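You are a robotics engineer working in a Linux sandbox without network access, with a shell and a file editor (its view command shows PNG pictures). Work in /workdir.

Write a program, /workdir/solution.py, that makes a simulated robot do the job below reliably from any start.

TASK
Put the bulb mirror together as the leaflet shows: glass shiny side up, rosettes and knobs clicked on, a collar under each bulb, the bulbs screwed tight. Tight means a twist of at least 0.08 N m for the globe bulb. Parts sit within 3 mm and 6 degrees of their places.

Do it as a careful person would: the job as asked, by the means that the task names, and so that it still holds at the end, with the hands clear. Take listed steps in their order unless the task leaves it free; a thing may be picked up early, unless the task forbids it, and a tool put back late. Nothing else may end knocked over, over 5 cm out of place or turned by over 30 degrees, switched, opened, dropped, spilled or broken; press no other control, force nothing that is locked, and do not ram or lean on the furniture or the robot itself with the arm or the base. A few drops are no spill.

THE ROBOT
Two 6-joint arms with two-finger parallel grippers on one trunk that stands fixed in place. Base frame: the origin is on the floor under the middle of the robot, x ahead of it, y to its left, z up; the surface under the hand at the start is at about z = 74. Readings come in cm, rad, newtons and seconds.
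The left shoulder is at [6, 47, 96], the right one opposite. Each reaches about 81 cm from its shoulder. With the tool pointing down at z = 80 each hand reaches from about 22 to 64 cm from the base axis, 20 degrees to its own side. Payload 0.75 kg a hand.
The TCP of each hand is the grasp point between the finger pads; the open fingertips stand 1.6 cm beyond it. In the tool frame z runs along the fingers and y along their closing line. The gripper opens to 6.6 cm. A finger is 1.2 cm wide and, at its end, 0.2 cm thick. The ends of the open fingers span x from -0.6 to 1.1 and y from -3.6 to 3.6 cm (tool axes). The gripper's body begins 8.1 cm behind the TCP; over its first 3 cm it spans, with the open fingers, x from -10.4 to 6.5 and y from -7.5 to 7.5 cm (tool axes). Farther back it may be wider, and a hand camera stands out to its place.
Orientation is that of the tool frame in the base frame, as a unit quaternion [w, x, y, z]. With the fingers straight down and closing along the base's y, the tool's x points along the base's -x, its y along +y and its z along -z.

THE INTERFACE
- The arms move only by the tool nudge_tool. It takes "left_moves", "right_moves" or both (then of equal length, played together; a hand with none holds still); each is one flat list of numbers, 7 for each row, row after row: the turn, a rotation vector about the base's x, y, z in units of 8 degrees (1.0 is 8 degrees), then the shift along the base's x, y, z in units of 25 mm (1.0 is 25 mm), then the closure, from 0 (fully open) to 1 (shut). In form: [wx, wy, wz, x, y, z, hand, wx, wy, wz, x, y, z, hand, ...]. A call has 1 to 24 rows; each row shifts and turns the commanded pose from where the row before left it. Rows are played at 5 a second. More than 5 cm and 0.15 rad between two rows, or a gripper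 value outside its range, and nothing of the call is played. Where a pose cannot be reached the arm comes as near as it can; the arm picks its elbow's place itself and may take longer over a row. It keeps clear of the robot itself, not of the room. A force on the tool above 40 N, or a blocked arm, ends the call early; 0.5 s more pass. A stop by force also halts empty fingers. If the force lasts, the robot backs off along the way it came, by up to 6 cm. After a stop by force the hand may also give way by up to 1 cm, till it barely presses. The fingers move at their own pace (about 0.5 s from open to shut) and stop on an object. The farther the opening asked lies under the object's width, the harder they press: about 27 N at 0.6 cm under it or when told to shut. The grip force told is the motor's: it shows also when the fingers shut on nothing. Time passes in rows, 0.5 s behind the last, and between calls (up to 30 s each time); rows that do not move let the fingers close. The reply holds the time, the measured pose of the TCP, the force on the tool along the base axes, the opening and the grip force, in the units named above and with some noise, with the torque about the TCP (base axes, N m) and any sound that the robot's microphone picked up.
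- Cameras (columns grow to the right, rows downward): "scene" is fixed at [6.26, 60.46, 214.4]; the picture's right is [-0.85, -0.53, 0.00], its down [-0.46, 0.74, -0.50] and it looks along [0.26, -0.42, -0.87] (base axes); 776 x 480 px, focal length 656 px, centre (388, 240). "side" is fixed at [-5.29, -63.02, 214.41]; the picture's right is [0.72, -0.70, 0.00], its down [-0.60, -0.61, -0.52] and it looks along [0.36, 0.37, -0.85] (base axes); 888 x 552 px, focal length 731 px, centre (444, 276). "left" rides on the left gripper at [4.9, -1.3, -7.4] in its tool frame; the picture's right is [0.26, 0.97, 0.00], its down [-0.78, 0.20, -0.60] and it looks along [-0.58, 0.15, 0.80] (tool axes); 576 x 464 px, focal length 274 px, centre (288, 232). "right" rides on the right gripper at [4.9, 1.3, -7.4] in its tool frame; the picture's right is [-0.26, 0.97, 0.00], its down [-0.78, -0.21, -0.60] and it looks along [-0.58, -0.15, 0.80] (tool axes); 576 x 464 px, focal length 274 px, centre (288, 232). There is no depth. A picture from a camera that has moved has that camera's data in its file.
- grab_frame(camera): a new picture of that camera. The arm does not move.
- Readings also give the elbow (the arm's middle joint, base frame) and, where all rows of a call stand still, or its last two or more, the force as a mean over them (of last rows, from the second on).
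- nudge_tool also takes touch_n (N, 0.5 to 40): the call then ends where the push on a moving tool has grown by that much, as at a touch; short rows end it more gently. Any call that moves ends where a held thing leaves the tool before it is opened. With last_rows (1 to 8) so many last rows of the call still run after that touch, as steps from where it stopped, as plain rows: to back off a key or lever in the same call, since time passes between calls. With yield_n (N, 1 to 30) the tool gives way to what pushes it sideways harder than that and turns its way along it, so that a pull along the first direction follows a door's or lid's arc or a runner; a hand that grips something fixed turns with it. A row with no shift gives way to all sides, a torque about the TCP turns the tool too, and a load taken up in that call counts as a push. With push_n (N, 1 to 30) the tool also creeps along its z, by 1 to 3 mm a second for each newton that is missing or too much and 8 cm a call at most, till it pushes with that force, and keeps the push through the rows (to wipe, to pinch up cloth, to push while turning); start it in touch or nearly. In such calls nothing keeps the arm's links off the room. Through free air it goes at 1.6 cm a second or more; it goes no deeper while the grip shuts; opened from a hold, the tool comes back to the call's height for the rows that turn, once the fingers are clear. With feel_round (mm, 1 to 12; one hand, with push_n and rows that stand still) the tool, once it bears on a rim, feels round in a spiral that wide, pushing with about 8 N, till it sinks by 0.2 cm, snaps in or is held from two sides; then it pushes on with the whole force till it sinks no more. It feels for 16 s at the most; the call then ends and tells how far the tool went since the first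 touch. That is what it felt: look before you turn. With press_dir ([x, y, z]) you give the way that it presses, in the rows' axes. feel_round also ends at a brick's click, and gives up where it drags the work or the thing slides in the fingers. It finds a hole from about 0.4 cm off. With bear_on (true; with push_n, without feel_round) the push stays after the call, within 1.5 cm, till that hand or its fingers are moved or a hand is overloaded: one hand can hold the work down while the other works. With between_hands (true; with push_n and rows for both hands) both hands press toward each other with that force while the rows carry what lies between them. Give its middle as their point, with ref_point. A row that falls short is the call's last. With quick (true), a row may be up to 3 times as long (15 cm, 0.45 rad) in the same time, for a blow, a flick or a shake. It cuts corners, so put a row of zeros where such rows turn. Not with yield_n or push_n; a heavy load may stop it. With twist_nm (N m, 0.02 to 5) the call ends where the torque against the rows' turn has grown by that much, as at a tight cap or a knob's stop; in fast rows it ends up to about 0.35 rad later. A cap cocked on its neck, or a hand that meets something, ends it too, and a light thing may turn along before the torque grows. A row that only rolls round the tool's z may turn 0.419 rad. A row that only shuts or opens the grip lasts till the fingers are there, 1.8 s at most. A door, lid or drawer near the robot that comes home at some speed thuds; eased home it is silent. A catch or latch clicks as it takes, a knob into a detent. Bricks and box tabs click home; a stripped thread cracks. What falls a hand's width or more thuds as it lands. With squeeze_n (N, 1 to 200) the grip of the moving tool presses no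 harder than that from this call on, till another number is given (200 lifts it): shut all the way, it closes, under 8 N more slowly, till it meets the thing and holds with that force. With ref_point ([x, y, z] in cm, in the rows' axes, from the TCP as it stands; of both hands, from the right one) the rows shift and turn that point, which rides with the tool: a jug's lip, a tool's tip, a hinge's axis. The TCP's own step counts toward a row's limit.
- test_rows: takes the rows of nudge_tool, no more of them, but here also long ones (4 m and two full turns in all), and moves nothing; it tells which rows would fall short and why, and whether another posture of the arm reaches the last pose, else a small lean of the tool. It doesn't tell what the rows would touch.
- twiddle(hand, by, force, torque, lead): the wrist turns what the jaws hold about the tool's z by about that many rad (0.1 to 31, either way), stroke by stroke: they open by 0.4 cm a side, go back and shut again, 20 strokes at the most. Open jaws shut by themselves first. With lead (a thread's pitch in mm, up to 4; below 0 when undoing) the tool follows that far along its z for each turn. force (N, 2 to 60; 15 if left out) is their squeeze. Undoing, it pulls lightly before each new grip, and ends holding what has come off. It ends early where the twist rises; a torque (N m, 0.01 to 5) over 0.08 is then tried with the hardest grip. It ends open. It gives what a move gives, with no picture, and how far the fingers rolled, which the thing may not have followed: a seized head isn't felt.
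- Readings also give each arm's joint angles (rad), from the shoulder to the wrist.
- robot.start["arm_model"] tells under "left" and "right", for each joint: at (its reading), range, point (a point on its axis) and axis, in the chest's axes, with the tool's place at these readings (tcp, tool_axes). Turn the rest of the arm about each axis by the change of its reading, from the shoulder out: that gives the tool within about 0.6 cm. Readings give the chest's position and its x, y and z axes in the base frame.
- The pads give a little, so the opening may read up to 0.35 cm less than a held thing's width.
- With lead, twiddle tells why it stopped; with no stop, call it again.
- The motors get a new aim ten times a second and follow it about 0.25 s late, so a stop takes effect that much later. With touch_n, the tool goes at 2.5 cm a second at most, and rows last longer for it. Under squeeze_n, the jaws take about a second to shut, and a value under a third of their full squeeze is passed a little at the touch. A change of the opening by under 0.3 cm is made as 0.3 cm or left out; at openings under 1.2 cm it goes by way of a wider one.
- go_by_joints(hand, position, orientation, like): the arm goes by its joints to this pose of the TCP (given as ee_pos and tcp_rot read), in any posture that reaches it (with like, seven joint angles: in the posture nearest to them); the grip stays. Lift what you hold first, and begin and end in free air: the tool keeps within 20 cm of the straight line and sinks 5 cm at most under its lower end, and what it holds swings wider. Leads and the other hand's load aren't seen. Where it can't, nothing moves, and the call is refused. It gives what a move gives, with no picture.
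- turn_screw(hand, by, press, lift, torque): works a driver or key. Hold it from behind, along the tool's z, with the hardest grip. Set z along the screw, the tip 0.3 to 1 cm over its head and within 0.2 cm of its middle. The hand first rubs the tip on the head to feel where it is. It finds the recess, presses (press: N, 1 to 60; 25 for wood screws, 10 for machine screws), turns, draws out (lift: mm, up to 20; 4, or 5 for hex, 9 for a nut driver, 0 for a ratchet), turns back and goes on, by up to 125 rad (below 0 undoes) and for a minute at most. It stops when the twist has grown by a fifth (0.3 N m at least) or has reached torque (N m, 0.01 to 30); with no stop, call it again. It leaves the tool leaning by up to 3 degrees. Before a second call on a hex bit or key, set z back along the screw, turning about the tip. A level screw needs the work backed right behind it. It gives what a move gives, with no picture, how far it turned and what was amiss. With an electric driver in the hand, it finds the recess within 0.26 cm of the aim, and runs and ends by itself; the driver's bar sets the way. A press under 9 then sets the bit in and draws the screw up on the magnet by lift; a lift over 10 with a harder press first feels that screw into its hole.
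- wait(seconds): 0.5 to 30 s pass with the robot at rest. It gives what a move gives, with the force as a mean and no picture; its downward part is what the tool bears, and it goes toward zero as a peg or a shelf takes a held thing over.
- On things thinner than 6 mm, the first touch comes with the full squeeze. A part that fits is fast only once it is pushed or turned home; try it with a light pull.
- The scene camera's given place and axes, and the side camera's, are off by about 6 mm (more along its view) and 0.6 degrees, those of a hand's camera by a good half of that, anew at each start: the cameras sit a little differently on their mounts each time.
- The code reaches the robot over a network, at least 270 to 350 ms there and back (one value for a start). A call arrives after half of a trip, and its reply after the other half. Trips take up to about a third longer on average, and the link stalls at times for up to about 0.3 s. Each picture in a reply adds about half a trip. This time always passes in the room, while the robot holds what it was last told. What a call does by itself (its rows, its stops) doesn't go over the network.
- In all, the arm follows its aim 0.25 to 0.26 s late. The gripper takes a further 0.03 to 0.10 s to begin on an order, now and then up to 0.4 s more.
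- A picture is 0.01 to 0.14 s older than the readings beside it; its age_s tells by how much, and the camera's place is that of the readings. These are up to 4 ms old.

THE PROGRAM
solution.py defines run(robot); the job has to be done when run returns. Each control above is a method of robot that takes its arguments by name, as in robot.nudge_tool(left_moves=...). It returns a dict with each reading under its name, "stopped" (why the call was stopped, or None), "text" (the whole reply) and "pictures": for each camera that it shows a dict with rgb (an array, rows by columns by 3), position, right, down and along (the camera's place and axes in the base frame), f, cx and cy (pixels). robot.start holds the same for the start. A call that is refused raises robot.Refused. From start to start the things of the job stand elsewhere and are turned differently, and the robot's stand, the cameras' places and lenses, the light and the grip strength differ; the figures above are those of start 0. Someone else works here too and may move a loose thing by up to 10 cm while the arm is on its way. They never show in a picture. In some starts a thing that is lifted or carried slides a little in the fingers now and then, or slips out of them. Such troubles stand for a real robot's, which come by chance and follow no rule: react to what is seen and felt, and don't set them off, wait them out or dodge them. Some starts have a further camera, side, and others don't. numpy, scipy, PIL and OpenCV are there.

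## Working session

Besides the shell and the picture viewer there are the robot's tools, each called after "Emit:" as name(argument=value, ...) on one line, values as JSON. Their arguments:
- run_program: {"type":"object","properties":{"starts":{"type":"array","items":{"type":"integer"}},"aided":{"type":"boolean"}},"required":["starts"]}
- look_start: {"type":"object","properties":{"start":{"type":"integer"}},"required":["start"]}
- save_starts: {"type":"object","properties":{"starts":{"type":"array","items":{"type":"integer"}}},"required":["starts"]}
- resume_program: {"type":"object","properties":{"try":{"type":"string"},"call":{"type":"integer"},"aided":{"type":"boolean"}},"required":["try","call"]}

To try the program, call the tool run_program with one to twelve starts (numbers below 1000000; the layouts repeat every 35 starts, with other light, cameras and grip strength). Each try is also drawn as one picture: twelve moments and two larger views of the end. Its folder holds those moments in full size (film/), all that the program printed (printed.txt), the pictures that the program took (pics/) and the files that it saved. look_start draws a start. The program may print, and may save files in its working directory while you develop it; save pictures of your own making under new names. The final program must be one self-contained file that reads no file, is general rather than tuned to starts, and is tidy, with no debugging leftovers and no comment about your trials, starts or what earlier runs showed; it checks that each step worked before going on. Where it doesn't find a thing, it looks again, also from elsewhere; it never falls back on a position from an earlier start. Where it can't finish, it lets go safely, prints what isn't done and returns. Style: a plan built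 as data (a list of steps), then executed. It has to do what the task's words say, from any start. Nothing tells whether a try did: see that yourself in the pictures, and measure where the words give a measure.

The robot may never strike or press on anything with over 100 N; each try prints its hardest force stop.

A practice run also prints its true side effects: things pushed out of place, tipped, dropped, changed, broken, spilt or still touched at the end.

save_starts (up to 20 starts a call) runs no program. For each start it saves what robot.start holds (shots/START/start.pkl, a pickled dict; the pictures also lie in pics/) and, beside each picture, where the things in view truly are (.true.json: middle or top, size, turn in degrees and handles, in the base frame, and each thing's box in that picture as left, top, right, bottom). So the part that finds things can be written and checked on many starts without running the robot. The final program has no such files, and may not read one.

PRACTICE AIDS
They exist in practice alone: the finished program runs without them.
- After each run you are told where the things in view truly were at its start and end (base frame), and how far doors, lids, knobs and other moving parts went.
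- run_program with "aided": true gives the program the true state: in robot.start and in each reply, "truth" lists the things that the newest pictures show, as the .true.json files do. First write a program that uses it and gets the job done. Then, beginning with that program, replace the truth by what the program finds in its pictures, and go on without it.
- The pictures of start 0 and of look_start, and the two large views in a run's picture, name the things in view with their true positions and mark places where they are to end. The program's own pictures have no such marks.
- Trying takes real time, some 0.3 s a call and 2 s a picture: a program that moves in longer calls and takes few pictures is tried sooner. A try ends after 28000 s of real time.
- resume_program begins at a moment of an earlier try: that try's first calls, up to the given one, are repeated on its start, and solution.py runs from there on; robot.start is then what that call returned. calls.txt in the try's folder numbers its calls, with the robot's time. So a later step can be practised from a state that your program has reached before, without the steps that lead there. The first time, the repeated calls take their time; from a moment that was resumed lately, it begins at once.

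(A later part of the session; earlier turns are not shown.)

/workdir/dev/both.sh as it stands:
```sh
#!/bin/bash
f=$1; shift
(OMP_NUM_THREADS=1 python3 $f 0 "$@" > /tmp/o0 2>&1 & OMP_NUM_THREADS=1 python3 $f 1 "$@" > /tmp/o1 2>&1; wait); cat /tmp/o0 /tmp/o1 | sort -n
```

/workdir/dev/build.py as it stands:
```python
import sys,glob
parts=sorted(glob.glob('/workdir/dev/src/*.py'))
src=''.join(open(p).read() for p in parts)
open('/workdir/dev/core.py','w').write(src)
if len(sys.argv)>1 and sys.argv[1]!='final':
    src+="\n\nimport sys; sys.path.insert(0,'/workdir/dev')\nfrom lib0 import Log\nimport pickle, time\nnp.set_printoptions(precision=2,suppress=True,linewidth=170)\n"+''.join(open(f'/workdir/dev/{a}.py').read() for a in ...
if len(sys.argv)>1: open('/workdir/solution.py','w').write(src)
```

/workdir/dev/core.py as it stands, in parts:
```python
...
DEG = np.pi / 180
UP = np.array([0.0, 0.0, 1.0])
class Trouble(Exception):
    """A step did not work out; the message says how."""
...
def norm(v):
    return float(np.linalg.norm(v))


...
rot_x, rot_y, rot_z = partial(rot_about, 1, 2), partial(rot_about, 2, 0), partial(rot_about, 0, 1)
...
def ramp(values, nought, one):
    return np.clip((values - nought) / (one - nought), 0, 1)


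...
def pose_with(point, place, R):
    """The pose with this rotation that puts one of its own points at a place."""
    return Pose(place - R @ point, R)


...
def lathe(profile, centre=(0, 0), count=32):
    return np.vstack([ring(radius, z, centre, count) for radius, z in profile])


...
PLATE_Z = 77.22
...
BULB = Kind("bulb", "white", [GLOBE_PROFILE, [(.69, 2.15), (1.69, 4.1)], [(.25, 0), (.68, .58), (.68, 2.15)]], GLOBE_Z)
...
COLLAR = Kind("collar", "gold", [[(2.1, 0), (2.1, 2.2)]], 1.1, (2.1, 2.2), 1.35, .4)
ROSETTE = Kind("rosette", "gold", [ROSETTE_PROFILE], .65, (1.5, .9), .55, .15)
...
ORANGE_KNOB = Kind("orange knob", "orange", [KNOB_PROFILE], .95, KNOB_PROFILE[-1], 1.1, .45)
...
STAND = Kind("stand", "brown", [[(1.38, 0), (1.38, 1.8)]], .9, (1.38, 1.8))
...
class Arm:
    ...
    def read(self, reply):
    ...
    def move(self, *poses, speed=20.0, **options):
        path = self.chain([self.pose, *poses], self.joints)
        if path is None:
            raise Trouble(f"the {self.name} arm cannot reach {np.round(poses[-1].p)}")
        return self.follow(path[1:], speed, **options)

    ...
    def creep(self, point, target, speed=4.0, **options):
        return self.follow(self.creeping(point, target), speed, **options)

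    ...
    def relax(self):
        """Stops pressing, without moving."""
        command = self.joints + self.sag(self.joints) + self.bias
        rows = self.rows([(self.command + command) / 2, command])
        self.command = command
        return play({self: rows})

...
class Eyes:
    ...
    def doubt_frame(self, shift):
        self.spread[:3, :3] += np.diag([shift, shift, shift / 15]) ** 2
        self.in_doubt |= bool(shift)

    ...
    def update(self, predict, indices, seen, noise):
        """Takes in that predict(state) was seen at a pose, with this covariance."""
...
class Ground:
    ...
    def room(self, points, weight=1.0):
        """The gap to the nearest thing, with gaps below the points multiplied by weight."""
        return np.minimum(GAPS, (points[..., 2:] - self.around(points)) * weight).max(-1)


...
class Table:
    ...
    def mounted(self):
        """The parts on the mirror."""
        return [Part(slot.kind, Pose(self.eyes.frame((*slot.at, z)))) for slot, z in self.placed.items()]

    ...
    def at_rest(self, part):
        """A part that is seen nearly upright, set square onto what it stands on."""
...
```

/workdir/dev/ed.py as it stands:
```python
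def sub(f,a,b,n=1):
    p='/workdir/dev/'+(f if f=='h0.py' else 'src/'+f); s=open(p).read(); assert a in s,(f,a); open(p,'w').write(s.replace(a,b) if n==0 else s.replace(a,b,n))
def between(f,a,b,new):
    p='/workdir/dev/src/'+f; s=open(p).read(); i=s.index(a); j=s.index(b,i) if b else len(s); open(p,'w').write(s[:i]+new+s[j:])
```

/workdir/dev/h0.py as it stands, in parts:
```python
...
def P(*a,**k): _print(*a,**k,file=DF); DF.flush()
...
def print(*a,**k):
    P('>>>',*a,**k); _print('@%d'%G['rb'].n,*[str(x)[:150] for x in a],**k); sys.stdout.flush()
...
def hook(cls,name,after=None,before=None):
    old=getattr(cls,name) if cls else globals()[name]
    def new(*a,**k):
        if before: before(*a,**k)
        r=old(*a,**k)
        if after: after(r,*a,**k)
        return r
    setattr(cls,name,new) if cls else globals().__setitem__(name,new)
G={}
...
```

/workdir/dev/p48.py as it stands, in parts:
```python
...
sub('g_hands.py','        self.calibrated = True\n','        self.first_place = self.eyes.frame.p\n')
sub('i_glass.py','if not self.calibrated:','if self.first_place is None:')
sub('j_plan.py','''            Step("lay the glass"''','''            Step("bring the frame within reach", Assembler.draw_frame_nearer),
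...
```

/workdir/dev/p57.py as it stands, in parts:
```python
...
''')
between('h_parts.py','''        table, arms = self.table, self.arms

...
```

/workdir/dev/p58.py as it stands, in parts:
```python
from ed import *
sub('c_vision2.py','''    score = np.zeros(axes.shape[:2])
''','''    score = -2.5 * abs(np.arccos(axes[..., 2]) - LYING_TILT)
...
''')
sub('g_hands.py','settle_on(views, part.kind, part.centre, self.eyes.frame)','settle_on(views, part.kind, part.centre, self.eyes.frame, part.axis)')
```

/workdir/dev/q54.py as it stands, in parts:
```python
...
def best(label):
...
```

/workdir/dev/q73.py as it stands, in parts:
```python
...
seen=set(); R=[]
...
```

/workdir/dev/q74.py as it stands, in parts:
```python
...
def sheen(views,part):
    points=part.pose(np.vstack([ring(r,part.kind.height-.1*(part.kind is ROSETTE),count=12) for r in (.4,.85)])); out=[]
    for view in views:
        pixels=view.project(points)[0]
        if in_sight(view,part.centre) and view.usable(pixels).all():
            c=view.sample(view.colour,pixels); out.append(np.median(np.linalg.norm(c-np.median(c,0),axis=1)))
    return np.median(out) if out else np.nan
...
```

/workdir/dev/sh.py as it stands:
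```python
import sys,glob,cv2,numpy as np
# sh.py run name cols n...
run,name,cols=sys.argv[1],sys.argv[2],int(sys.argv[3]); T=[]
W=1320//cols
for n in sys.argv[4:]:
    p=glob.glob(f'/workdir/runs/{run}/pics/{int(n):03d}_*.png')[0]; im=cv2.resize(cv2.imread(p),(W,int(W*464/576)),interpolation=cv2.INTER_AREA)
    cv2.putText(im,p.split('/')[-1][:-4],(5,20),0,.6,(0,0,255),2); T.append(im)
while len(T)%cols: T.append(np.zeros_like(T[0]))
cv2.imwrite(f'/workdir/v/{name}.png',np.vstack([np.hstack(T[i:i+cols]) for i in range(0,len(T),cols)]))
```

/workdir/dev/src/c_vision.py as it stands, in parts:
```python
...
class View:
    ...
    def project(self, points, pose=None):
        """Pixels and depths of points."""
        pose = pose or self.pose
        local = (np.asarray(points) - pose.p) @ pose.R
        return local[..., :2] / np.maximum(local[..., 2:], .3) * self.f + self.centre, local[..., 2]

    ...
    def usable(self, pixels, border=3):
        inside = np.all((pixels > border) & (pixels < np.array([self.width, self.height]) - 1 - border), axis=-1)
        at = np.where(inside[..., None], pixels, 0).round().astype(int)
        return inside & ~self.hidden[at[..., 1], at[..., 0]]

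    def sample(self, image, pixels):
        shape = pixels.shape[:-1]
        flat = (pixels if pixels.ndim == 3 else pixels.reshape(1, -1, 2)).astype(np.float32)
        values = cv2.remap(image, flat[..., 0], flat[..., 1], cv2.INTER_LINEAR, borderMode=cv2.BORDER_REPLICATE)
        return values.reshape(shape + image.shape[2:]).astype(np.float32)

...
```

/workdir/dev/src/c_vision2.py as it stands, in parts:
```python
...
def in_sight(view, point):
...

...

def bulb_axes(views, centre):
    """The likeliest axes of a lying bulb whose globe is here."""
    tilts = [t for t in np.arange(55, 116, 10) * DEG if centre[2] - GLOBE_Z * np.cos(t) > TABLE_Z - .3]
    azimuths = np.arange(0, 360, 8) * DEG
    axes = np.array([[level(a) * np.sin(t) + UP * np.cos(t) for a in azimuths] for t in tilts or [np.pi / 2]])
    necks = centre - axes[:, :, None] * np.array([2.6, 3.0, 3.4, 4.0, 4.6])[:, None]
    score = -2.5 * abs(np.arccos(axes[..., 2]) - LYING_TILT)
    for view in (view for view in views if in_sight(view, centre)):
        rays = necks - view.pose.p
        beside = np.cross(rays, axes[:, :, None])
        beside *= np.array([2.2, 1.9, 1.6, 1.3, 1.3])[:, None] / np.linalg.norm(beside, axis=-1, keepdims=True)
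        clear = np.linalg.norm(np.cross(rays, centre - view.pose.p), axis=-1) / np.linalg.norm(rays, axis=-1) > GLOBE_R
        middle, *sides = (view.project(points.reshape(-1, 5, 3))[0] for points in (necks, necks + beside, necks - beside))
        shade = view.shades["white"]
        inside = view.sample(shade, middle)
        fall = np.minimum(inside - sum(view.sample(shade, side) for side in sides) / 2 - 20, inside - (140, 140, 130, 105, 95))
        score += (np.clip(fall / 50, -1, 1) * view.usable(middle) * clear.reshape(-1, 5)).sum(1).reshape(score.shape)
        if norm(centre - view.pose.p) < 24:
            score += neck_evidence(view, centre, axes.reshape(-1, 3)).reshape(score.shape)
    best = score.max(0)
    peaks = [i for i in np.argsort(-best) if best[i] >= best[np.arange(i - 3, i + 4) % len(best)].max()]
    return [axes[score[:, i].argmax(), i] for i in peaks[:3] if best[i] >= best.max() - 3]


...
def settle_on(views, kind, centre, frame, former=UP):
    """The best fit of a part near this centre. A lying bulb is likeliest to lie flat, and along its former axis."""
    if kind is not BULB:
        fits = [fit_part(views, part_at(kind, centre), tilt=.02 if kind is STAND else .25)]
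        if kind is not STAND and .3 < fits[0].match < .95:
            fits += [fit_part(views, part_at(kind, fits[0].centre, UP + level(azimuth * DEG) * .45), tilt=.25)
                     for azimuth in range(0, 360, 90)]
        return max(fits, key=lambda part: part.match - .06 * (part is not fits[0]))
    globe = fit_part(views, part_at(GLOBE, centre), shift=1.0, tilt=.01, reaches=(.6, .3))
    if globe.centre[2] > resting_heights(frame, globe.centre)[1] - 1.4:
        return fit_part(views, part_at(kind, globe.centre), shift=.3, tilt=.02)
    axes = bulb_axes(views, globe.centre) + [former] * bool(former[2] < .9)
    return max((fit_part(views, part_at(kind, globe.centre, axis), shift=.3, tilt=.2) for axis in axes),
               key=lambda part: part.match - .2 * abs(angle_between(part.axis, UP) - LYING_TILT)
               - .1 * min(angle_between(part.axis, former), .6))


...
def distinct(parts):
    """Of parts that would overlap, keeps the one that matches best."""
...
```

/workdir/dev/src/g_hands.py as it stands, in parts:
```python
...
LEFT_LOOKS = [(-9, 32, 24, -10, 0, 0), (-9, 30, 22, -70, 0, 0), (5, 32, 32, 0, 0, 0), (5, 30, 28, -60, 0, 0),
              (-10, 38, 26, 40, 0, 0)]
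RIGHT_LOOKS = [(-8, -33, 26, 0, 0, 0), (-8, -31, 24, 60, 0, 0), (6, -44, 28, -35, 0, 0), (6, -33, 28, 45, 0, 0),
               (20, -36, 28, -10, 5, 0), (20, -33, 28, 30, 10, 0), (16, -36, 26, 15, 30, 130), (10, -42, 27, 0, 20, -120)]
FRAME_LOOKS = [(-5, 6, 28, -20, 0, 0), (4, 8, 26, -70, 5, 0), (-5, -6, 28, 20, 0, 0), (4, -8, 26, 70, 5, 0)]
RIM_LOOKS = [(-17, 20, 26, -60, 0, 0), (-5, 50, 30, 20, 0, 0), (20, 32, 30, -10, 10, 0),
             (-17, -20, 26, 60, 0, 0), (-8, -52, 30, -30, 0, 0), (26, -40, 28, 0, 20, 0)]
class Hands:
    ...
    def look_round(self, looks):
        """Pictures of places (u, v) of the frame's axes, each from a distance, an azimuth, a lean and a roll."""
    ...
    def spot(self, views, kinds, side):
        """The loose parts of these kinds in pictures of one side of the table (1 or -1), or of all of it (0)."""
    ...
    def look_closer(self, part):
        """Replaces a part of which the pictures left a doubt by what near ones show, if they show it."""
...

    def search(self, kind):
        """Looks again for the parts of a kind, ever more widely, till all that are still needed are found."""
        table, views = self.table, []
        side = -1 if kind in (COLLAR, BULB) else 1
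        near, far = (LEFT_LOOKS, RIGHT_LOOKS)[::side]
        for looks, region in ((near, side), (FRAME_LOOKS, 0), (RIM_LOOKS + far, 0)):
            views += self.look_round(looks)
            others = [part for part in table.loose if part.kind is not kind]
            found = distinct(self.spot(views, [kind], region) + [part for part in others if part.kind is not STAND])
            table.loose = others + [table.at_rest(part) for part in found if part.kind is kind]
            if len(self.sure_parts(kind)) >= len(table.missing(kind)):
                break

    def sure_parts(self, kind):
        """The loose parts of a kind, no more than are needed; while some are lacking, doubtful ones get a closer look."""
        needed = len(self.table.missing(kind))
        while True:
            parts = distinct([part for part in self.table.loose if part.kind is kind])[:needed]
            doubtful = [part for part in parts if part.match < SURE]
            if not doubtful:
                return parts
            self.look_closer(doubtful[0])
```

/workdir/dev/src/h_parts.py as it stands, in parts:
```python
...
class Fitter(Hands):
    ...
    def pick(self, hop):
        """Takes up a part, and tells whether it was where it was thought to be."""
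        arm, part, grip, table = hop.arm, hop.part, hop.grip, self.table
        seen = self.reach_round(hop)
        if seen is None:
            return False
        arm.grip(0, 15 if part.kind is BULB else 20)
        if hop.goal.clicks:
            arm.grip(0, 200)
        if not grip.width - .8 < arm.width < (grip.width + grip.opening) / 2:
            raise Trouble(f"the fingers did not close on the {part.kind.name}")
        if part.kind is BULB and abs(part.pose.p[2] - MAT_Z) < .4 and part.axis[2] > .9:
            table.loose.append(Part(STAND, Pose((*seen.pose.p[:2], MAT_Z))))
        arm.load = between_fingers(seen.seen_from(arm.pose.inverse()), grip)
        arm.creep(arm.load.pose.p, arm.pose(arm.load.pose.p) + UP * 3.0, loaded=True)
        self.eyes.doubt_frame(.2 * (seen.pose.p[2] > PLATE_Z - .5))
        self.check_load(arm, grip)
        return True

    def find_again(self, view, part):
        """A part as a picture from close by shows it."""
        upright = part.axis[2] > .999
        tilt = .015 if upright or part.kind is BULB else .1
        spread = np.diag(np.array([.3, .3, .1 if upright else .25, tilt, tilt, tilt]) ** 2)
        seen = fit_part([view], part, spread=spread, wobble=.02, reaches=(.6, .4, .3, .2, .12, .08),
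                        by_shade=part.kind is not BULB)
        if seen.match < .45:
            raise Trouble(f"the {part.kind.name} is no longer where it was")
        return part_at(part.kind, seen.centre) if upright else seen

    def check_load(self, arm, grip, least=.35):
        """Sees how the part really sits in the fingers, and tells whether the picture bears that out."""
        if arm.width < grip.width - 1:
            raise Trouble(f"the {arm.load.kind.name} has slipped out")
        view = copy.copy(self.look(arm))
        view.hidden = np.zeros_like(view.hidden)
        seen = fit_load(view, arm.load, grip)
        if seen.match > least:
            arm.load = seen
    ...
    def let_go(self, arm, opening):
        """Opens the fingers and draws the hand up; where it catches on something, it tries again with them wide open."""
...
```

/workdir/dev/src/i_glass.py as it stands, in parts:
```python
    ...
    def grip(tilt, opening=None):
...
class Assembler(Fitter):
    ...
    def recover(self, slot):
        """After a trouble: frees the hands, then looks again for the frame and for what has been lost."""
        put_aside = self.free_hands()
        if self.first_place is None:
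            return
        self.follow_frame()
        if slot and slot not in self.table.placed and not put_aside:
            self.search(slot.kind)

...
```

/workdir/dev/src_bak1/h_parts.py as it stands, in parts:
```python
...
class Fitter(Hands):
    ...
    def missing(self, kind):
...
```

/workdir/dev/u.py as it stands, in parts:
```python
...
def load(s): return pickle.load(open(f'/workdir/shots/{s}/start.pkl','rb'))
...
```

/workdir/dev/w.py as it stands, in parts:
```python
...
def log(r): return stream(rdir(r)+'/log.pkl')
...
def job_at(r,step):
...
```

```bash
cd /workdir/dev; cat > q75.py <<'E'
from w import *
job=job_at('46_202',3); print([(p.kind.name,p.centre,round(p.match,2)) for p in job.table.loose if p.kind not in (BULB,COLLAR,STAND)])
for r,n in (('49_256',125),('49_256',357),('42_81',531)):
    print(r,n); 
    for m,name,k,rep in log(r):
        if n-26<=m<=n+12:
            T=[t for t in rep.get('truth') or [] if 'globe' in t['name'] and t['centre'][2]>81.6 and t['centre'][2]<83 and t['centre'][1]>-25]
            a='left' if 'left_moves' in k or k.get('camera')=='left' else 'right'
            if T and name[:4]=='grab' or m>=n-1 and m<=n+1: print(m,name[:4],a[0],np.array(rep.get(a+'_ee_pos',0)),'w%.1f'%rep.get(a+'_width',0),k.get('squeeze_n',''),rep.get('heard',''),(rep['stopped'] or '')[:60],[(np.array(t['centre']),t['yaw'],t.get('tilt')) for t in T])
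E
python3 q75.py; cut -c1-200 ../runs/049_start256/printed.txt | head -20; cut -c1-200 ../runs/042_start81/printed.txt | head; cat h0.py
```

```text
[('rosette', array([37.34, 45.42, 75.45]), np.float64(0.99)), ('rosette', array([37.84, 34.82, 75.45]), np.float64(0.96)), ('rosette', array([31.05, 26.98, 75.45]), np.float64(0.96)), ('rosette', array([32.27, 40.4 , 75.45]), np.float64(0.94)), ('rosette', array([37.61, 40.11, 75.45]), np.float64(0.93)), ('white knob', array([35.78, 28.6 , 75.63]), np.float64(0.72))]
49_256 125
112 grab r 0 w0.0    [(array([ 46.4, -10.9,  82.2]), -129.0, 0)]
116 grab r 0 w0.0    [(array([ 46.4, -10.9,  82.2]), -129.0, 0)]
119 grab l 0 w0.0    [(array([ 46.4, -10.9,  82.2]), -129.0, 0)]
124 nudg l [ 46.07 -11.07  83.74] w4.3 15   [(array([ 46.4, -10.9,  82.2]), -129.0, 0)]
125 nudg l [ 45.65 -10.81  84.37] w4.3    [(array([ 46.1, -10.6,  82.8]), -129.0, 1)]
126 grab l 0 w0.0    []
137 grab l 0 w0.0    [(array([65.8, 17.3, 82.2]), -59.0, 0)]
49_256 357
331 grab r 0 w0.0    [(array([ 54.3, -11.3,  82.2]), -69.0, 0), (array([ 62.7, -12.2,  82.2]), -30.0, 0), (array([57.3, 18.2, 82.2]), -58.0, 0), (array([65.8, 17.3, 82.2]), -60.0, 0)]
336 grab r 0 w0.0    [(array([ 54.3, -11.3,  82.2]), -69.0, 0), (array([ 62.7, -12.2,  82.2]), -30.0, 0), (array([57.3, 18.2, 82.2]), -58.0, 0), (array([65.8, 17.3, 82.2]), -60.0, 0)]
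339 grab r 0 w0.0    [(array([ 54.3, -11.3,  82.2]), -69.0, 0), (array([ 62.7, -12.2,  82.2]), -30.0, 0), (array([57.3, 18.2, 82.2]), -58.0, 0), (array([65.8, 17.3, 82.2]), -60.0, 0)]
341 grab r 0 w0.0    [(array([ 54.3, -11.3,  82.2]), -69.0, 0), (array([ 62.7, -12.2,  82.2]), -30.0, 0), (array([57.3, 18.2, 82.2]), -58.0, 0), (array([65.8, 17.3, 82.2]), -60.0, 0)]
346 grab r 0 w0.0    [(array([ 54.3, -11.3,  82.2]), -69.0, 0), (array([ 45.9, -10.3,  82.4]), 147.0, 1), (array([ 62.7, -12.2,  82.2]), -30.0, 0), (array([57.3, 18.2, 82.2]), -58.0, 0), (array([65.8, 17.3, 82.2]), -60.0, 0)]
350 grab r 0 w0.0    [(array([ 54.3, -11.3,  82.2]), -69.0, 0), (array([ 45.8, -10.4,  82.2]), 147.0, 0), (array([ 62.7, -12.2,  82.2]), -30.0, 0), (array([57.3, 18.2, 82.2]), -58.0, 0), (array([65.8, 17.3, 82.2]), -60.0, 0)]
353 grab l 0 w0.0    [(array([ 54.3, -11.3,  82.2]), -69.0, 0), (array([ 45.8, -10.4,  82.2]), 147.0, 0), (array([ 62.7, -12.2,  82.2]), -30.0, 0), (array([57.3, 18.2, 82.2]), -58.0, 0), (array([65.8, 17.3, 82.2]), -60.0, 0)]
356 nudg l [ 45.78 -10.67  84.02] w4.3 15   [(array([ 54.3, -11.3,  82.2]), -69.0, 0), (array([ 45.8, -10.4,  82.2]), 147.0, 0), (array([ 62.7, -12.2,  82.2]), -30.0, 0), (array([57.3, 18.2, 82.2]), -58.0, 0), (array([65.8, 17.3, 82.2]), -60.0, 0)]
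357 nudg l [ 45.32 -10.34  84.01] w4.3    [(array([ 53.8, -11.1,  82.2]), -70.0, 0), (array([ 45.4, -10.1,  82.2]), 147.0, 0), (array([ 62.2, -12.1,  82.2]), -31.0, 0), (array([57.3, 18.3, 82.2]), -59.0, 0), (array([65.8, 17.3, 82.2]), -61.0, 0)]
358 grab l 0 w0.0    [(array([ 53.8, -11.1,  82.2]), -70.0, 0), (array([ 62.2, -12.1,  82.2]), -31.0, 0), (array([57.3, 18.3, 82.2]), -59.0, 0), (array([65.8, 17.3, 82.2]), -61.0, 0)]
360 grab l 0 w0.0    [(array([ 53.8, -11.1,  82.2]), -70.0, 0), (array([ 62.2, -12.1,  82.2]), -31.0, 0), (array([57.3, 18.3, 82.2]), -59.0, 0), (array([65.8, 17.3, 82.2]), -61.0, 0)]
362 grab l 0 w0.0    [(array([ 53.8, -11.1,  82.2]), -70.0, 0), (array([ 62.2, -12.1,  82.2]), -31.0, 0), (array([57.3, 18.3, 82.2]), -59.0, 0), (array([65.8, 17.3, 82.2]), -61.0, 0)]
367 grab l 0 w0.0    [(array([ 53.8, -11.1,  82.2]), -70.0, 0), (array([48.9, 19.3, 82.2]), 117.0, 0), (array([ 62.2, -12.1,  82.2]), -31.0, 0), (array([57.3, 18.3, 82.2]), -59.0, 0), (array([65.8, 17.3, 82.2]), -61.0, 0)]
42_81 531
519 grab r 0 w0.0    [(array([ 47.1, -10.8,  82.2]), -128.0, 0)]
523 grab r 0 w0.0    [(array([ 47.1, -10.8,  82.2]), -128.0, 0)]
526 grab l 0 w0.0    [(array([ 47.1, -10.8,  82.2]), -128.0, 0)]
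530 nudg l [ 46.73 -11.12  83.63] w4.3 15   [(array([ 47.1, -10.8,  82.2]), -128.0, 0)]
531 nudg l [ 46.25 -10.83  83.66] w4.3    [(array([ 46.6, -10.5,  82.2]), -128.0, 0)]
532 grab l 0 w0.0    []
542 grab l 0 w0.0    [(array([65.8, 17.7, 82.2]), -117.0, 0)]
@253 set the bulb at (-6.0, 14.8): the bulb is no longer where it was
@371 set the bulb at (-6.0, -14.8): no bulb is within reach
@444 left [] cpu 134
@72 bring the frame within reach: stopped in row 9 (right hand): the held thing left the tool; the commanded pose is now the measured one
@227 set the rosette at (-7.6, 10.1): the fingers did not close on the rosette
@953 sits_in no
@967 sits_in no
@981 sits_in no
@1011 sits_in no
@1018 set the bulb at (-6.0, 14.8): the bulb does not go into its place
@1286 left [] cpu 203
# development harness: logging, checkpoints
import os, traceback, json, glob
START=int(os.getcwd().split('start')[-1].split('_')[0]) if 'start' in os.getcwd() else -1
CFG=json.load(open('/workdir/dev/cfg.json'))
KINDS={k.name:k for k in (BULB,COLLAR,ROSETTE,WHITE_KNOB,ORANGE_KNOB,STAND)}
pp=lambda P: None if P is None else (P.p,P.R)
up=lambda t: None if t is None else Pose(*t)
def state_of(job):
    T=job.table
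    return dict(state=job.eyes.state.copy(),spread=job.eyes.spread.copy(),floor=None if T.floor is None else T.floor.astype(np.float32),loose=[(p.kind.name,pp(p.pose),p.match) for p in T.loose],
      placed={ALL_SLOTS.index(s):z for s,z in T.placed.items()},fast=[ALL_SLOTS.index(s) for s in T.fast],glass=pp(T.loose_glass),seated=T.glass_seated,rack=pp(T.rack),arms=[(a.command,a.bias,a.closure,a.astray,a.joints,a.width,a.load and (a.load.kind.name,pp(a.load.pose))) for a in job.arms])
def restore(job,S):
    T=job.table; job.first_place=Eyes.frame_at(S["state"]).p; job.eyes.state=S['state']; job.eyes.spread=S['spread']; T.floor=S['floor']; T.loose=[Part(KINDS[n],up(p),m) for n,p,m in S['loose']]
    T.placed={ALL_SLOTS[i]:z for i,z in S['placed'].items()}; T.fast={ALL_SLOTS[i] for i in S.get('fast',[])}; T.loose_glass=up(S['glass']); T.rack=up(S['rack']); T.glass_seated=S.get('seated',bool(S['placed']))
    for a,(c,b,cl,ast,q,w,l) in zip(job.arms,S['arms']):
        a.command,a.bias,a.closure,a.astray,a.joints,a.width=c,b,cl,ast,q,w; a.errors=job.eyes.state[job.eyes.slots[a.name]]; a.load=l and Part(KINDS[l[0]],up(l[1]))
DF=open('detail.txt','w') if START>=0 else sys.stdout
def P(*a,**k): _print(*a,**k,file=DF); DF.flush()
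_print=print
def print(*a,**k):
    P('>>>',*a,**k); _print('@%d'%G['rb'].n,*[str(x)[:150] for x in a],**k); sys.stdout.flush()
class Rec:
    def __init__(s,robot,start=None,n=0):
        s.r=robot; s.Refused=robot.Refused; s.start=start or robot.start; s.n=n; s.t=0; s.f=open('log.pkl','wb'); s.truth=None
        pickle.dump({k:({c:dict(p) for c,p in v.items()} if k=='pictures' else v) for k,v in s.start.items()},open('start.pkl','wb'))
    def __getattr__(s,n):
        def f(**k):
            r=getattr(s.r,n)(**k); s.n+=1; s.t=r.get('t',s.t); s.truth=r.get('truth',s.truth); s.last=r
            if 'left_moves' in k: G['F']=G.get('F',[])[-12:]+[r['left_ft_force']]
            pickle.dump((s.n,n,k,{a:b for a,b in r.items() if a!='pictures'}),s.f); s.f.flush()
            if r.get('heard','snap')!='snap' or 'out of reach' in r['text']: print('!!',r.get('heard',''),[l[58:130] for l in r['text'].split('\n') if 'out of reach' in l] or '')
            return r
        return f
def hook(cls,name,after=None,before=None):
    old=getattr(cls,name) if cls else globals()[name]
    def new(*a,**k):
        if before: before(*a,**k)
        r=old(*a,**k)
        if after: after(r,*a,**k)
        return r
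    setattr(cls,name,new) if cls else globals().__setitem__(name,new)
G={}
def lean_in(held): return np.arctan2(-held.axis[0],-held.axis[2])/DEG
def near_truth(part):
    T=[t for t in (G['rb'].truth or []) if part.kind.name in t['name'] and 'frame' not in t['name'] and (part.kind is not BULB or 'globe' in t['name'])]
    c=part.pose((0,0,part.kind.height/2)); F=[t for t in (G['rb'].truth or []) if 'frame' in t['name']]
    if not T or not F: return ''
    c=c-[*(G['job'].eyes.frame.p[:2]-F[0]['centre'][:2]),0]; t=min(T,key=lambda t:norm(t['centre']-c))
    return ' truth%s t%d'%(np.round((c-t['centre'])*10).astype(int),t['tilt']) if norm(c-t['centre'])<3 else ''
def saw(v,eyes,arm,*a):
    j=G['job']; S=state_of(j); S['floor']=None; S['spread']=S['spread'].astype(np.float32)
    pickle.dump(dict(n=G['rb'].n,tag=G.get('tag'),arm=arm.name,jpg=cv2.imencode('.png',v.rgb)[1],f=v.f,centre=v.centre,pose=pp(v.pose),tool=pp(v.tool),reg=v.registered,S=S,truth=G['rb'].truth),G['vf']); G['vf'].flush()
    G['regs']=G.get('regs','')+'-+'[v.registered]
def desc(p): return '%s%s m%.2f'%(np.round(p.centre,1),'' if p.axis[2]>.999 else ' t%.0f a%.0f'%(angle_between(p.axis,UP)/DEG,heading(p.axis)/DEG),p.match)
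def install():
    hook(Eyes,'look',saw)
    hook(Fitter,'next_hop',lambda h,*a: P('  hop',h and '%s %s lean %.0f tw %.0f open %.1f -> %s cost %.1f%s'%(h.arm.name,desc(h.part),np.arctan2(-h.grip.pose.R[2,0],-h.grip.pose.R[2,2])/DEG,np.arcsin(h.grip.pose.R[2,1])/DEG,h.grip.opening,'goal' if h.site.slot is h.goal else np.round(h.site.pose.p,1),h.cost,' roll a%.0f'%(heading(h.site.pose.R[:,2])/DEG) if h.rolling else ''),'@%d'%G['rb'].n))
    hook(Fitter,'roll',lambda r,j,h: P('  ROLLED',desc(j.table.loose[-1]),'@%d'%G['rb'].n))
    hook(None,'plan_strokes',lambda h,*a: P('  strokes',h and (h[0].name,round(np.arctan2(-h[1].pose.R[2,0],-h[1].pose.R[2,2])/DEG),h[2][[0,-1]]/DEG)))
    hook(None,'plan_glass',lambda h,*a: P('  glassplan',h))
    hook(None,'fit_glass',lambda r,*a: P('  glass',(G['job'].eyes.frame.inverse()@r[0]).p,turn_of((G['job'].eyes.frame.inverse()@r[0]).R)/DEG,'%.2f'%r[1],[(t['centre'],t['yaw'],t['tilt']) for t in (G['rb'].truth or []) if 'glass' in t['name'] or 'frame' in t['name']] or ''))
    hook(Fitter,'find_again',lambda r,j,v,p: P('   again',np.round((r.centre-p.centre)*10,1),'%.0f'%(angle_between(r.axis,p.axis)/DEG),near_truth(r)))
    hook(None,'fit_load',lambda r,v,l,g: P('   load %.2f'%r.match,r.centre,'lean %.0f y %.0f'%(lean_in(r),np.arcsin(r.axis[1])/DEG),'reg' if v.registered else '',near_truth(r.seen_from(v.tool))))
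    def at_slot(tag):
        def f(r,a,*x,**k):
            if G.get('in'): P(' %s%s'%(tag,np.round(((G['job'].eyes.frame.inverse()@a.pose)(a.load.pose.p)-(*G['in'].at,G['in'].home))*10).astype(int)),(str(G['rb'].last['stopped'])[29:60] if tag=='F' else ''),end='')
        return f
    hook(Arm,'creep',at_slot('c')); hook(Arm,'lean_on',at_slot('L')); hook(Arm,'dip',at_slot('d')); hook(Arm,'hover',at_slot('h')); hook(Fitter,'sits_in',lambda r,*a: r or print('sits_in no'))
    def inned(r,j,a,slot,*x):
        G['in']=None; P(' F',G['rb'].last[a.name+'_ft_force'][2],a.heard)
        if not r: print('set_in',slot.kind.name,r,a.heard)
    hook(Fitter,'press_home',lambda r,j,s: P('  pressed',s.kind.name,[round(x[2]) for x in G['F'][-12:]]))
    hook(Fitter,'set_in',inned,lambda j,a,slot,*x: (G.update({'in':slot}),P('   in',end='')))
    hook(Hands,'map_table',lambda r,j: P('  found',{k:[round(p.match,2) for p in j.table.loose if p.kind.name==k] for k in KINDS}))
    hook(Hands,'search',lambda r,j,k: P('  search',k.name,[desc(p) for p in j.table.loose if p.kind is k]))
    hook(Hands,'look_closer',lambda r,j,p: P('  closer',p.kind.name,desc(p),'->',desc(j.table.loose[-1]) if j.table.loose and j.table.loose[-1].kind is p.kind and norm(j.table.loose[-1].centre-p.centre)<3 else None))
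    def fitted(r,views,guess,*a,**k):
        if sys._getframe(2).f_code.co_name=='find_again': P('   m%.2f'%r.match,end='')
        if sys._getframe(2).f_code.co_name=='offset_in': P('   at %s m%.2f'%(guess.kind.name,r.match),np.round((r.centre-guess.centre)*10,1),''.join('-+'[v.registered] for v in views))
    hook(None,'fit_part',fitted)
    def gripped(r,a,w,sq=None):
        if G.get('tag','').startswith('screw') and w>1: P(' %.2f'%G.get('tw',0),end='')
    hook(Arm,'grip',gripped,lambda a,*x: G.update(tw=a.twist))
    def snap(tag):
        def f(*x):
            a,w,sq=(list(x[tag=='after':])+[None])[:3]; h=G['job'].hop
            if (sq==15 and h.grip.moving>2.4 or h and h.rolling and sys._getframe(2).f_code.co_name in ('roll','let_go')) and G['C'].get('snap'):
                v=G['job'].eyes.grab(a.name); cv2.imwrite('snap_%d_%s.png'%(G['rb'].n,tag),v.rgb[:,:,::-1])
                P('   snap',tag,G['rb'].n,'w%.2f'%a.width,'tool',a.pose.inverse()(h.part.centre),'z',a.pose.R[:,2],'y',a.pose.R[:,1],'q',a.joints,'F',G['rb'].last.get(a.name+'_ft_force'),near_truth(h.part))
        return f
    hook(Arm,'grip',snap('after'),snap('before'))
class Stop(Exception): pass
def run(robot):
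    global TRIES
    C={**CFG.get('*',{}),**CFG.get(str(START),{})}; G['C']=C; first=0; TRIES=C.get('tries',TRIES); plan=build_plan(); index={id(s):i for i,s in enumerate(plan)}
    if 'at' in C:
        d='/workdir/runs/'+C['at'][0]; n=C['at'][1]; f=open(d+'/looks.pkl','rb')
        while (L:=pickle.load(f))['n']!=n: pass
        S=L['S']; S['spread']=S['spread'].astype(float); S['floor']=pickle.load(open(sorted(glob.glob(d+'/cp*.pkl'),key=os.path.getmtime)[-1],'rb'))[1]['floor']
        rb=Rec(robot,pickle.load(open(d+'/start.pkl','rb')),n); job=Assembler(rb); restore(job,S)
        G.update(rb=rb,job=job,vf=open('looks.pkl','wb')); install(); return experiment(job)
    if 'resume' in C:
        d='/workdir/runs/'+C['resume'][0]; first=C['resume'][1]; n,S=pickle.load(open(f'{d}/cp{first}.pkl','rb')); rb=Rec(robot,pickle.load(open(d+'/start.pkl','rb')),n)
        job=Assembler(rb); restore(job,S)
    else: rb=Rec(robot); job=Assembler(rb)
    G.update(rb=rb,job=job,vf=open('looks.pkl','wb')); install()
    plan=[s for i,s in enumerate(plan) if i not in C.get('skip',[]) and i<=C.get('last',99) and (i>=first or s.done and s.is_done(job))]
    def before(step,job):
        i=index[id(step)]; P('  regs',G.get('regs'),'cpu %.0f'%(time.process_time()-G.get('t0',0))); G.update({'tag':step.name,'in':None,'regs':'','t0':time.process_time()})
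        if not os.path.exists(f'cp{i}.pkl'): pickle.dump((rb.n,state_of(job)),open(f'cp{i}.pkl','wb'))
        P(f'#{i} call {rb.n} t {rb.t:.0f} {step.name}')
    hook(Step,'carry_out',None,before)
    try:
        execute(job,plan); pickle.dump((rb.n,state_of(job)),open('cp%d.pkl'%(C.get('last',98)+1),'wb')); P('#end call',rb.n)
        with suppress(Trouble,robot.Refused): job.stand_clear()
    except Exception: _print(traceback.format_exc()[-900:])
    print('left',[index[id(s)] for s in plan if not s.is_done(job)],'cpu %.0f'%time.process_time())
```

```bash
cd /workdir/dev; grep -n -E "hop|search|closer|found|>>>" ../runs/049_start256/detail.txt | cut -c1-260; for s in 738 757; do python3 sh.py 050_start$s $s 4 068 070 073 075 078 080 083 087 2>/dev/null; ls ../runs/050_start$s/pics | grep png | sort -n | awk -F_ '{printf "%s%s ",$1,substr($2,1,1)}' | cut -c1-330; echo; done
```

```text
8:  closer bulb [ 59.1 -28.1  80.3] m0.73 -> [ 59.1 -28.1  80.3] m0.84
9:  closer bulb [ 63.5 -30.6  77.2] t93 a129 m0.71 -> [ 63.4 -30.6  77.3] t92 a129 m0.78
10:  closer bulb [ 58.9 -21.5  80.3] m0.68 -> [ 58.8 -21.5  80.3] m0.78
11:  closer bulb [ 75.  -21.7  76.4] t69 a-21 m0.59 -> [ 74.9 -21.7  76.4] t65 a-25 m0.78
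16:  hop right [ 59.4 -34.7  80.3] m0.78 lean 32 tw 0 open 5.7 -> [ 46.7 -11.1  78.4] cost 4.7 @94
23:  hop left [ 46.7 -11.1  83.8] m1.00 lean 48 tw 0 open 5.7 -> goal cost 1.1 @116
33:  hop right [ 58.8 -21.5  80.3] m0.78 lean 32 tw 0 open 5.7 -> goal cost 0.5 @141
43:  hop right [ 59.1 -28.1  80.3] m0.84 lean 32 tw 0 open 5.7 -> [ 46.3 -10.8  78.4] cost 4.6 @165
50:  hop left [ 46.3 -10.8  83.8] m1.00 lean 40 tw 0 open 5.7 -> goal cost 1.1 @187
60:  hop right [ 63.4 -30.6  77.3] t92 a129 m0.78 lean 56 tw 20 open 5.7 -> goal cost 4.7 @208
70:  hop right [ 76.2 -31.1  76.3] t71 a136 m0.84 lean -40 tw 25 open 6.6 -> [ 79.6 -35.3  74.6] cost 11.8 roll a166 @232
77:  closer bulb [ 74.6 -33.9  76.4] t71 a166 m0.77 -> [ 74.8 -33.5  76.4] t63 a-175 m0.93
78:  hop right [ 74.8 -33.5  76.4] t63 a-175 m0.93 lean 32 tw 10 open 5.2 -> [ 46.  -10.6  78.4] cost 13.3 @251
79:   m0.43>>> set the bulb at (-6.0, 14.8): the bulb is no longer where it was
80:  closer bulb [ 74.9 -21.7  76.4] t76 a-17 m0.73 -> None
81:  closer bulb [ 74.9 -21.7  76.4] t75 a-17 m0.74 -> None
82:  closer bulb [ 74.9 -21.7  76.4] t59 a-29 m0.63 -> None
83:  search bulb ['[ 74.8 -33.5  76.4] t71 a149 m0.81']
86:  hop right [ 74.8 -33.5  76.4] t71 a149 m0.81 lean 48 tw -10 open 5.2 -> [ 46.  -10.6  78.4] cost 9.4 @329
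93:  hop left [ 46.  -10.6  83.8] m1.00 lean 40 tw 0 open 5.7 -> goal cost 1.0 @350
103:>>> set the bulb at (-6.0, -14.8): no bulb is within reach
104:  closer bulb [ 75.  -21.7  76.3] t77 a-17 m0.65 -> [ 75.  -21.7  76.4] t63 a-26 m0.78
105:  search bulb ['[ 75.  -21.7  76.4] t63 a-26 m0.78']
108:  hop right [ 75.  -21.7  76.4] t63 a-26 m0.78 lean 96 tw -15 open 6.6 -> [ 51.3 -22.5  75.3] cost 18.0 @399
114:  closer bulb [ 55.8 -25.1  77.2] t71 a-30 m0.77 -> [ 55.4 -25.   77.5] t72 a-28 m0.78
115:  hop right [ 55.4 -25.   77.5] t72 a-28 m0.78 lean 48 tw 0 open 5.7 -> goal cost 0.9 @420
124:>>> left [] cpu 134
000l 000r 000s 000s 003l 006l 009r 012r 013s 017l 019l 022l 024l 027l 031l 035r 038r 040r 043r 045r 049r 053l 056l 058l 061l 063l 068r 070r 073r 075r 078r 080r 083r 087r 090r 092r 095r 097r 100r 102r 104r 107r 109r 111r 114r 116r 118r 121r 124r 127r 129r 131r 133r 136r 138r 140r 144l 146l 149r 152r 154r 156r 159r 161r 163r 165r 

000l 000r 000s 000s 003l 006l 009r 012r 013s 017l 019l 022l 024l 027l 031l 035r 038r 040r 043r 045r 049r 053l 056l 058l 061l 064l 068r 070r 073r 075r 078r 080r 083r 087r 090r 092r 095r 097r 101l 103l 108l 137l 139l 143r 145r 148l 155l 157l 159l 168l 170l 177l 179l 181l 192l 194l 201l 203l 205l 217l 219l 227l 229l 231l 242l 244l 
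```

```bash
cd /workdir/dev; cat > p60.py <<'E'
from ed import *
sub('c_vision2.py','''def bulb_axes(views, centre):''','''def sheen(views, part):
    """From 0 for a part whose top is of one even colour, as a knob's is, to 1 for one that mirrors the room."""
    points, spreads = part.pose(lathe([(radius, part.kind.height - .05) for radius in (.4, .85)], count=12)), []
    for view in views:
        pixels = view.project(points)[0]
        if in_sight(view, part.centre) and view.usable(pixels).all():
            colours = view.sample(view.colour, pixels)
            spreads.append(np.median(np.linalg.norm(colours - np.median(colours, 0), axis=1)))
    return ramp(np.median(spreads), 6, 12) if spreads else .5


def bulb_axes(views, centre):''')
sub('c_vision2.py','''        return max(fits, key=lambda part: part.match - .06 * (part is not fits[0]))
''','''        best = max(fits, key=lambda part: part.match - .06 * (part is not fits[0]))
        if kind in (ROSETTE, ORANGE_KNOB):
            best.match *= 1 - .5 * abs(sheen(views, best) - (kind is ROSETTE))
        return best
''')
between('g_hands.py','    def search(self, kind):','    def sure_parts(self, kind):','''    def search(self, kind, hints=()):
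        """Looks again for the parts of a kind, ever more widely, till all that are still needed are found.

        If some are lacking even then, it looks closely where they were last seen and at the poses in hints.
        """
        table, views = self.table, []
        hints = [*hints, *(part.pose for part in table.loose if part.kind is kind)]
        side = -1 if kind in (COLLAR, BULB) else 1
        near, far = (LEFT_LOOKS, RIGHT_LOOKS)[::side]

        def all_found():
            return len(self.sure_parts(kind)) >= len(table.missing(kind))

        for looks, region in ((near, side), (FRAME_LOOKS, 0), (RIM_LOOKS + far, 0)):
            views += self.look_round(looks)
            others = [part for part in table.loose if part.kind is not kind]
            found = distinct(self.spot(views, [kind], region)
                             + [part for part in others if (kind, part.kind) != (BULB, STAND)])
            table.loose = others + [table.at_rest(part) for part in found if part.kind is kind]
            if all_found():
                return
        for guess in (Part(kind, pose, 0) for pose in hints):
            known = [part for part in table.loose + table.mounted() if part.kind is kind]
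            if not all_found() and guess in distinct(known + [guess]):
                table.loose.append(guess)
                self.look_closer(guess)

''')
sub('i_glass.py','''            self.search(slot.kind)''','''            hop = self.hop
            self.search(slot.kind, [hop.part.pose, hop.site.pose] if hop and hop.goal is slot else [])''')
sub('h_parts.py','''        arm.creep(arm.load.pose.p, arm.pose(arm.load.pose.p) + UP * 3.0, loaded=True)
        self.eyes.doubt_frame(.2 * (seen.pose.p[2] > PLATE_Z - .5))
        self.check_load(arm, grip)
        return True
''','''        self.eyes.doubt_frame(.2 * (seen.pose.p[2] > PLATE_Z - .5))
        if not self.lift(arm):
            self.let_go(arm, grip.opening)
            table.loose.append(seen)
            raise Trouble(f"the {part.kind.name} does not come up")
        self.check_load(arm, grip)
        return True

    def lift(self, arm):
        """Lifts the held part and tells whether it has risen. Where a thread has caught, it turns the part back."""
        point = arm.load.pose.p
        height = arm.pose(point)[2]
        for turn in (0, 12 * DEG, 12 * DEG, 12 * DEG):
            if turn:
                self.eyes.doubt_frame(.5)
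                arm.relax()
                with suppress(Trouble):
                    arm.move(pose_with(point, arm.pose(point), rot_z(turn) @ arm.pose.R), speed=5, loaded=True)
            arm.creep(point, arm.pose(point) * (1, 1, 0) + UP * (height + 3), loaded=True)
            if arm.pose(point)[2] > height + 1.5:
                return True
        return False
''')
E
PYTHONPATH=. python3 p60.py; python3 build.py; time ./both.sh q73.py 18
```

```text
5 046_start195 | +o0.53 | +r0.51 | o0.00/0.75 w0.74/0.00 +r0.61 | w0.74/0.00 +r0.61 | o0.72/0.00 w0.76/0.00
6 040_start49 | | | o0.54/0.87 +r0.53 +w0.50 | +w0.50 | w0.77/0.00
6 040_start53 | | | o0.00/0.81 +w0.50 | +w0.50 | o0.79/0.00 w0.68/0.00
6 041_start43 | | | o0.53/0.84 | |
6 041_start60 | | | o0.00/0.76 w0.78/0.00 | w0.78/0.00 | w0.75/0.00
6 042_start54 | w0.79/0.00 | w0.79/0.00 | o0.00/0.76 w0.74/0.00 +r0.54 | w0.74/0.00 | w0.64/0.00
6 043_start106 | +w0.51 | +w0.51 | w0.72/0.00 +w0.56 +w0.53 | w0.72/0.00 +w0.56 +w0.53 | w0.71/0.00
6 043_start109 | | | o0.50/0.85 w0.77/0.00 | w0.77/0.00 | w0.74/0.00
6 043_start110 | | | o0.00/0.63 +r0.54 +w0.52 +w0.51 | +w0.52 +w0.51 | w0.74/0.00
6 043_start112 | | | o0.64/0.76 +w0.57 | +w0.57 | o0.67/0.00 +w0.58
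6 043_start121 | w0.80/0.00 +w0.51 | w0.80/0.00 +w0.51 | o0.00/0.76 w0.76/0.00 | w0.76/0.00 | w0.69/0.00
6 043_start128 | | | o0.00/0.74 | |
6 043_start136 | | | o0.00/0.71 | |
6 046_start185 | | | r0.79/0.61 o0.00/0.90 w0.73/0.00 +w0.53 | r0.79/0.00 w0.73/0.00 +w0.53 | w0.69/0.00
6 046_start196 | | | o0.00/0.74 | | o0.77/0.00 w0.70/0.00
6 046_start202 | o0.98/0.91 w0.71/0.00 | w0.71/0.00 | o0.00/0.88 w0.68/0.00 | w0.68/0.00 | w0.64/0.00
6 046_start207 | o0.89/0.81 w0.77/0.00 | w0.77/0.00 | o0.51/0.85 w0.76/0.00 +w0.51 | w0.76/0.00 +w0.51 | r0.76/0.00 w0.72/0.00
6 046_start208 | | | o0.00/0.71 | | w0.62/0.00
6 046_start209 | | | o0.00/0.71 | | r0.00/0.00 w0.78/0.00 +w0.52
6 046_start216 | o0.92/0.83 | | o0.00/0.91 w0.77/0.00 +w0.58 | w0.77/0.00 +w0.58 | r0.76/0.00 w0.76/0.00
6 046_start702 | w0.76/0.00 +w0.68 | w0.76/0.00 +w0.68 | o0.51/0.88 w0.70/0.00 | w0.70/0.00 | w0.67/0.00
6 048_start236 | +w0.53 | +w0.53 | o0.00/0.74 w0.74/0.00 | w0.74/0.00 | o0.79/0.00 w0.56/0.00
6 049_start213 | | | o0.00/0.67 w0.80/0.00 +w0.50 | w0.80/0.00 +w0.50 | w0.74/0.00
6 049_start227 | r0.80/0.56 r0.79/0.61 | r0.80/0.00 r0.79/0.00 | o0.00/0.77 w0.74/0.00 r0.69/0.57 r0.75/0.62 | w0.74/0.00 r0.69/0.00 r0.75/0.00 | r0.75/0.00 w0.59/0.00 r0.66/0.00 r0.70/0.00
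6 049_start232 | | | w0.75/0.00 o0.00/0.75 +w0.51 | w0.75/0.00 +w0.51 | w0.51/0.00 o0.79/0.00
6 049_start234 | | | o0.00/0.69 w0.76/0.00 | w0.76/0.00 | w0.00/0.00 +r0.58
6 049_start238 | | | o0.00/0.84 w0.74/0.00 | w0.74/0.00 | w0.70/0.00
6 049_start239 | | | o0.00/0.72 w0.77/0.00 | w0.77/0.00 | w0.67/0.00
6 049_start240 | r0.97/0.94 o0.93/0.82 | | o0.00/0.90 | |
6 049_start256 | o0.92/0.88 | | o0.00/0.88 | |
7 043_start105 | w0.73/0.00 w0.71/0.00 | w0.73/0.00 w0.71/0.00 | o0.00/0.78 w0.73/0.00 w0.00/0.00 | w0.73/0.00 w0.00/0.00 | w0.60/0.00 w0.00/0.00 +w0.53
real	3m50.732s
user	6m48.741s
sys	0m1.077s
```

```bash
cd /workdir/dev; cat cfg.json
python3 - <<'E'
import re
s=open('h0.py').read()
if 'engage' not in s:
    s=s.replace("class Stop(Exception): pass","""    def engage(j,a,*x):
        h=j.hop
        if G['C'].get('engage') and sys._getframe(2).f_code.co_name=='put' and h.part.kind is BULB and h.site.slot and h.site.slot is not h.goal:
            p=a.load.pose.p; P0=a.pose; n=int(G['C']['engage']//8)+1
            with suppress(Trouble):
                a.move(*[pose_with(p,P0(p)-UP*.2,rot_z(-G['C']['engage']*DEG*k/n)@P0.R) for k in range(1,n+1)],speed=5,loaded=True); P('  ENGAGED',G['C']['engage'])
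    hook(Fitter,'let_go',None,engage)
    hook(Fitter,'lift',lambda r,j,a: (G['rb'].n-G['l0']>1) and print('lift',r,G['rb'].n-G['l0'],'calls'),lambda *a: G.update(l0=G['rb'].n))
class Stop(Exception): pass""")
    open('h0.py','w').write(s)
E
cat > q76.py <<'E'
from vv import *
import glob
rows=[]
for d in sorted(glob.glob('/workdir/runs/04[45]_*')+glob.glob('/workdir/runs/050_*')):
    out=[]
    for side in ('left','right'):
        ps=sorted(glob.glob(d+f'/pics/*_{side}.png'),key=lambda p:int(p.split('/')[-1].split('_')[0]))
        out+= [np.mean([cv2.imread(p).mean() for p in ps[9:14]]), cv2.imread(ps[0]).mean()]
    rows.append(out)
R=np.array(rows); print(np.corrcoef(R.T)); print(R[np.argsort(-R[:,0])][:5], R[:,1].min(),R[:,1].max(),R[:,3].min(),R[:,3].max())
E
python3 q76.py
```

```text
{"*": {"tries": 5, "snap": 1, "skip": [4, 5, 6, 7, 8, 9, 10, 11, 12, 13, 14, 15, 16, 17, 18, 19, 20, 22, 24, 26, 28, 30, 32], "last": 32}}[[ 1.    0.69  0.28  0.11]
 [ 0.69  1.    0.09 -0.07]
 [ 0.28  0.09  1.    0.58]
 [ 0.11 -0.07  0.58  1.  ]]
[[137.92 129.12 142.82 148.43]
 [132.23 154.44 106.61 127.05]
 [123.81 114.36 112.1  108.13]
 [123.45 117.92 117.42 125.34]
 [123.44 121.88  97.52 126.99]] 89.2662124341475 154.4381734913793 88.81087987907088 156.09250029932952
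```

```bash
cd /workdir/dev; cat > cfg.json <<'E'
{"*": {"tries": 4, "skip": [4, 5, 6, 7, 8, 9, 10, 11, 12, 13, 14, 15, 16, 17, 18, 19, 20, 22, 24, 26, 28, 30, 32], "last": 25, "engage": 6},
 "256": {"engage": 3}, "81": {"engage": 12}, "185": {"engage": 28}, "195": {"engage": 50}}
E
python3 build.py h0
```

```text
(no output)
```

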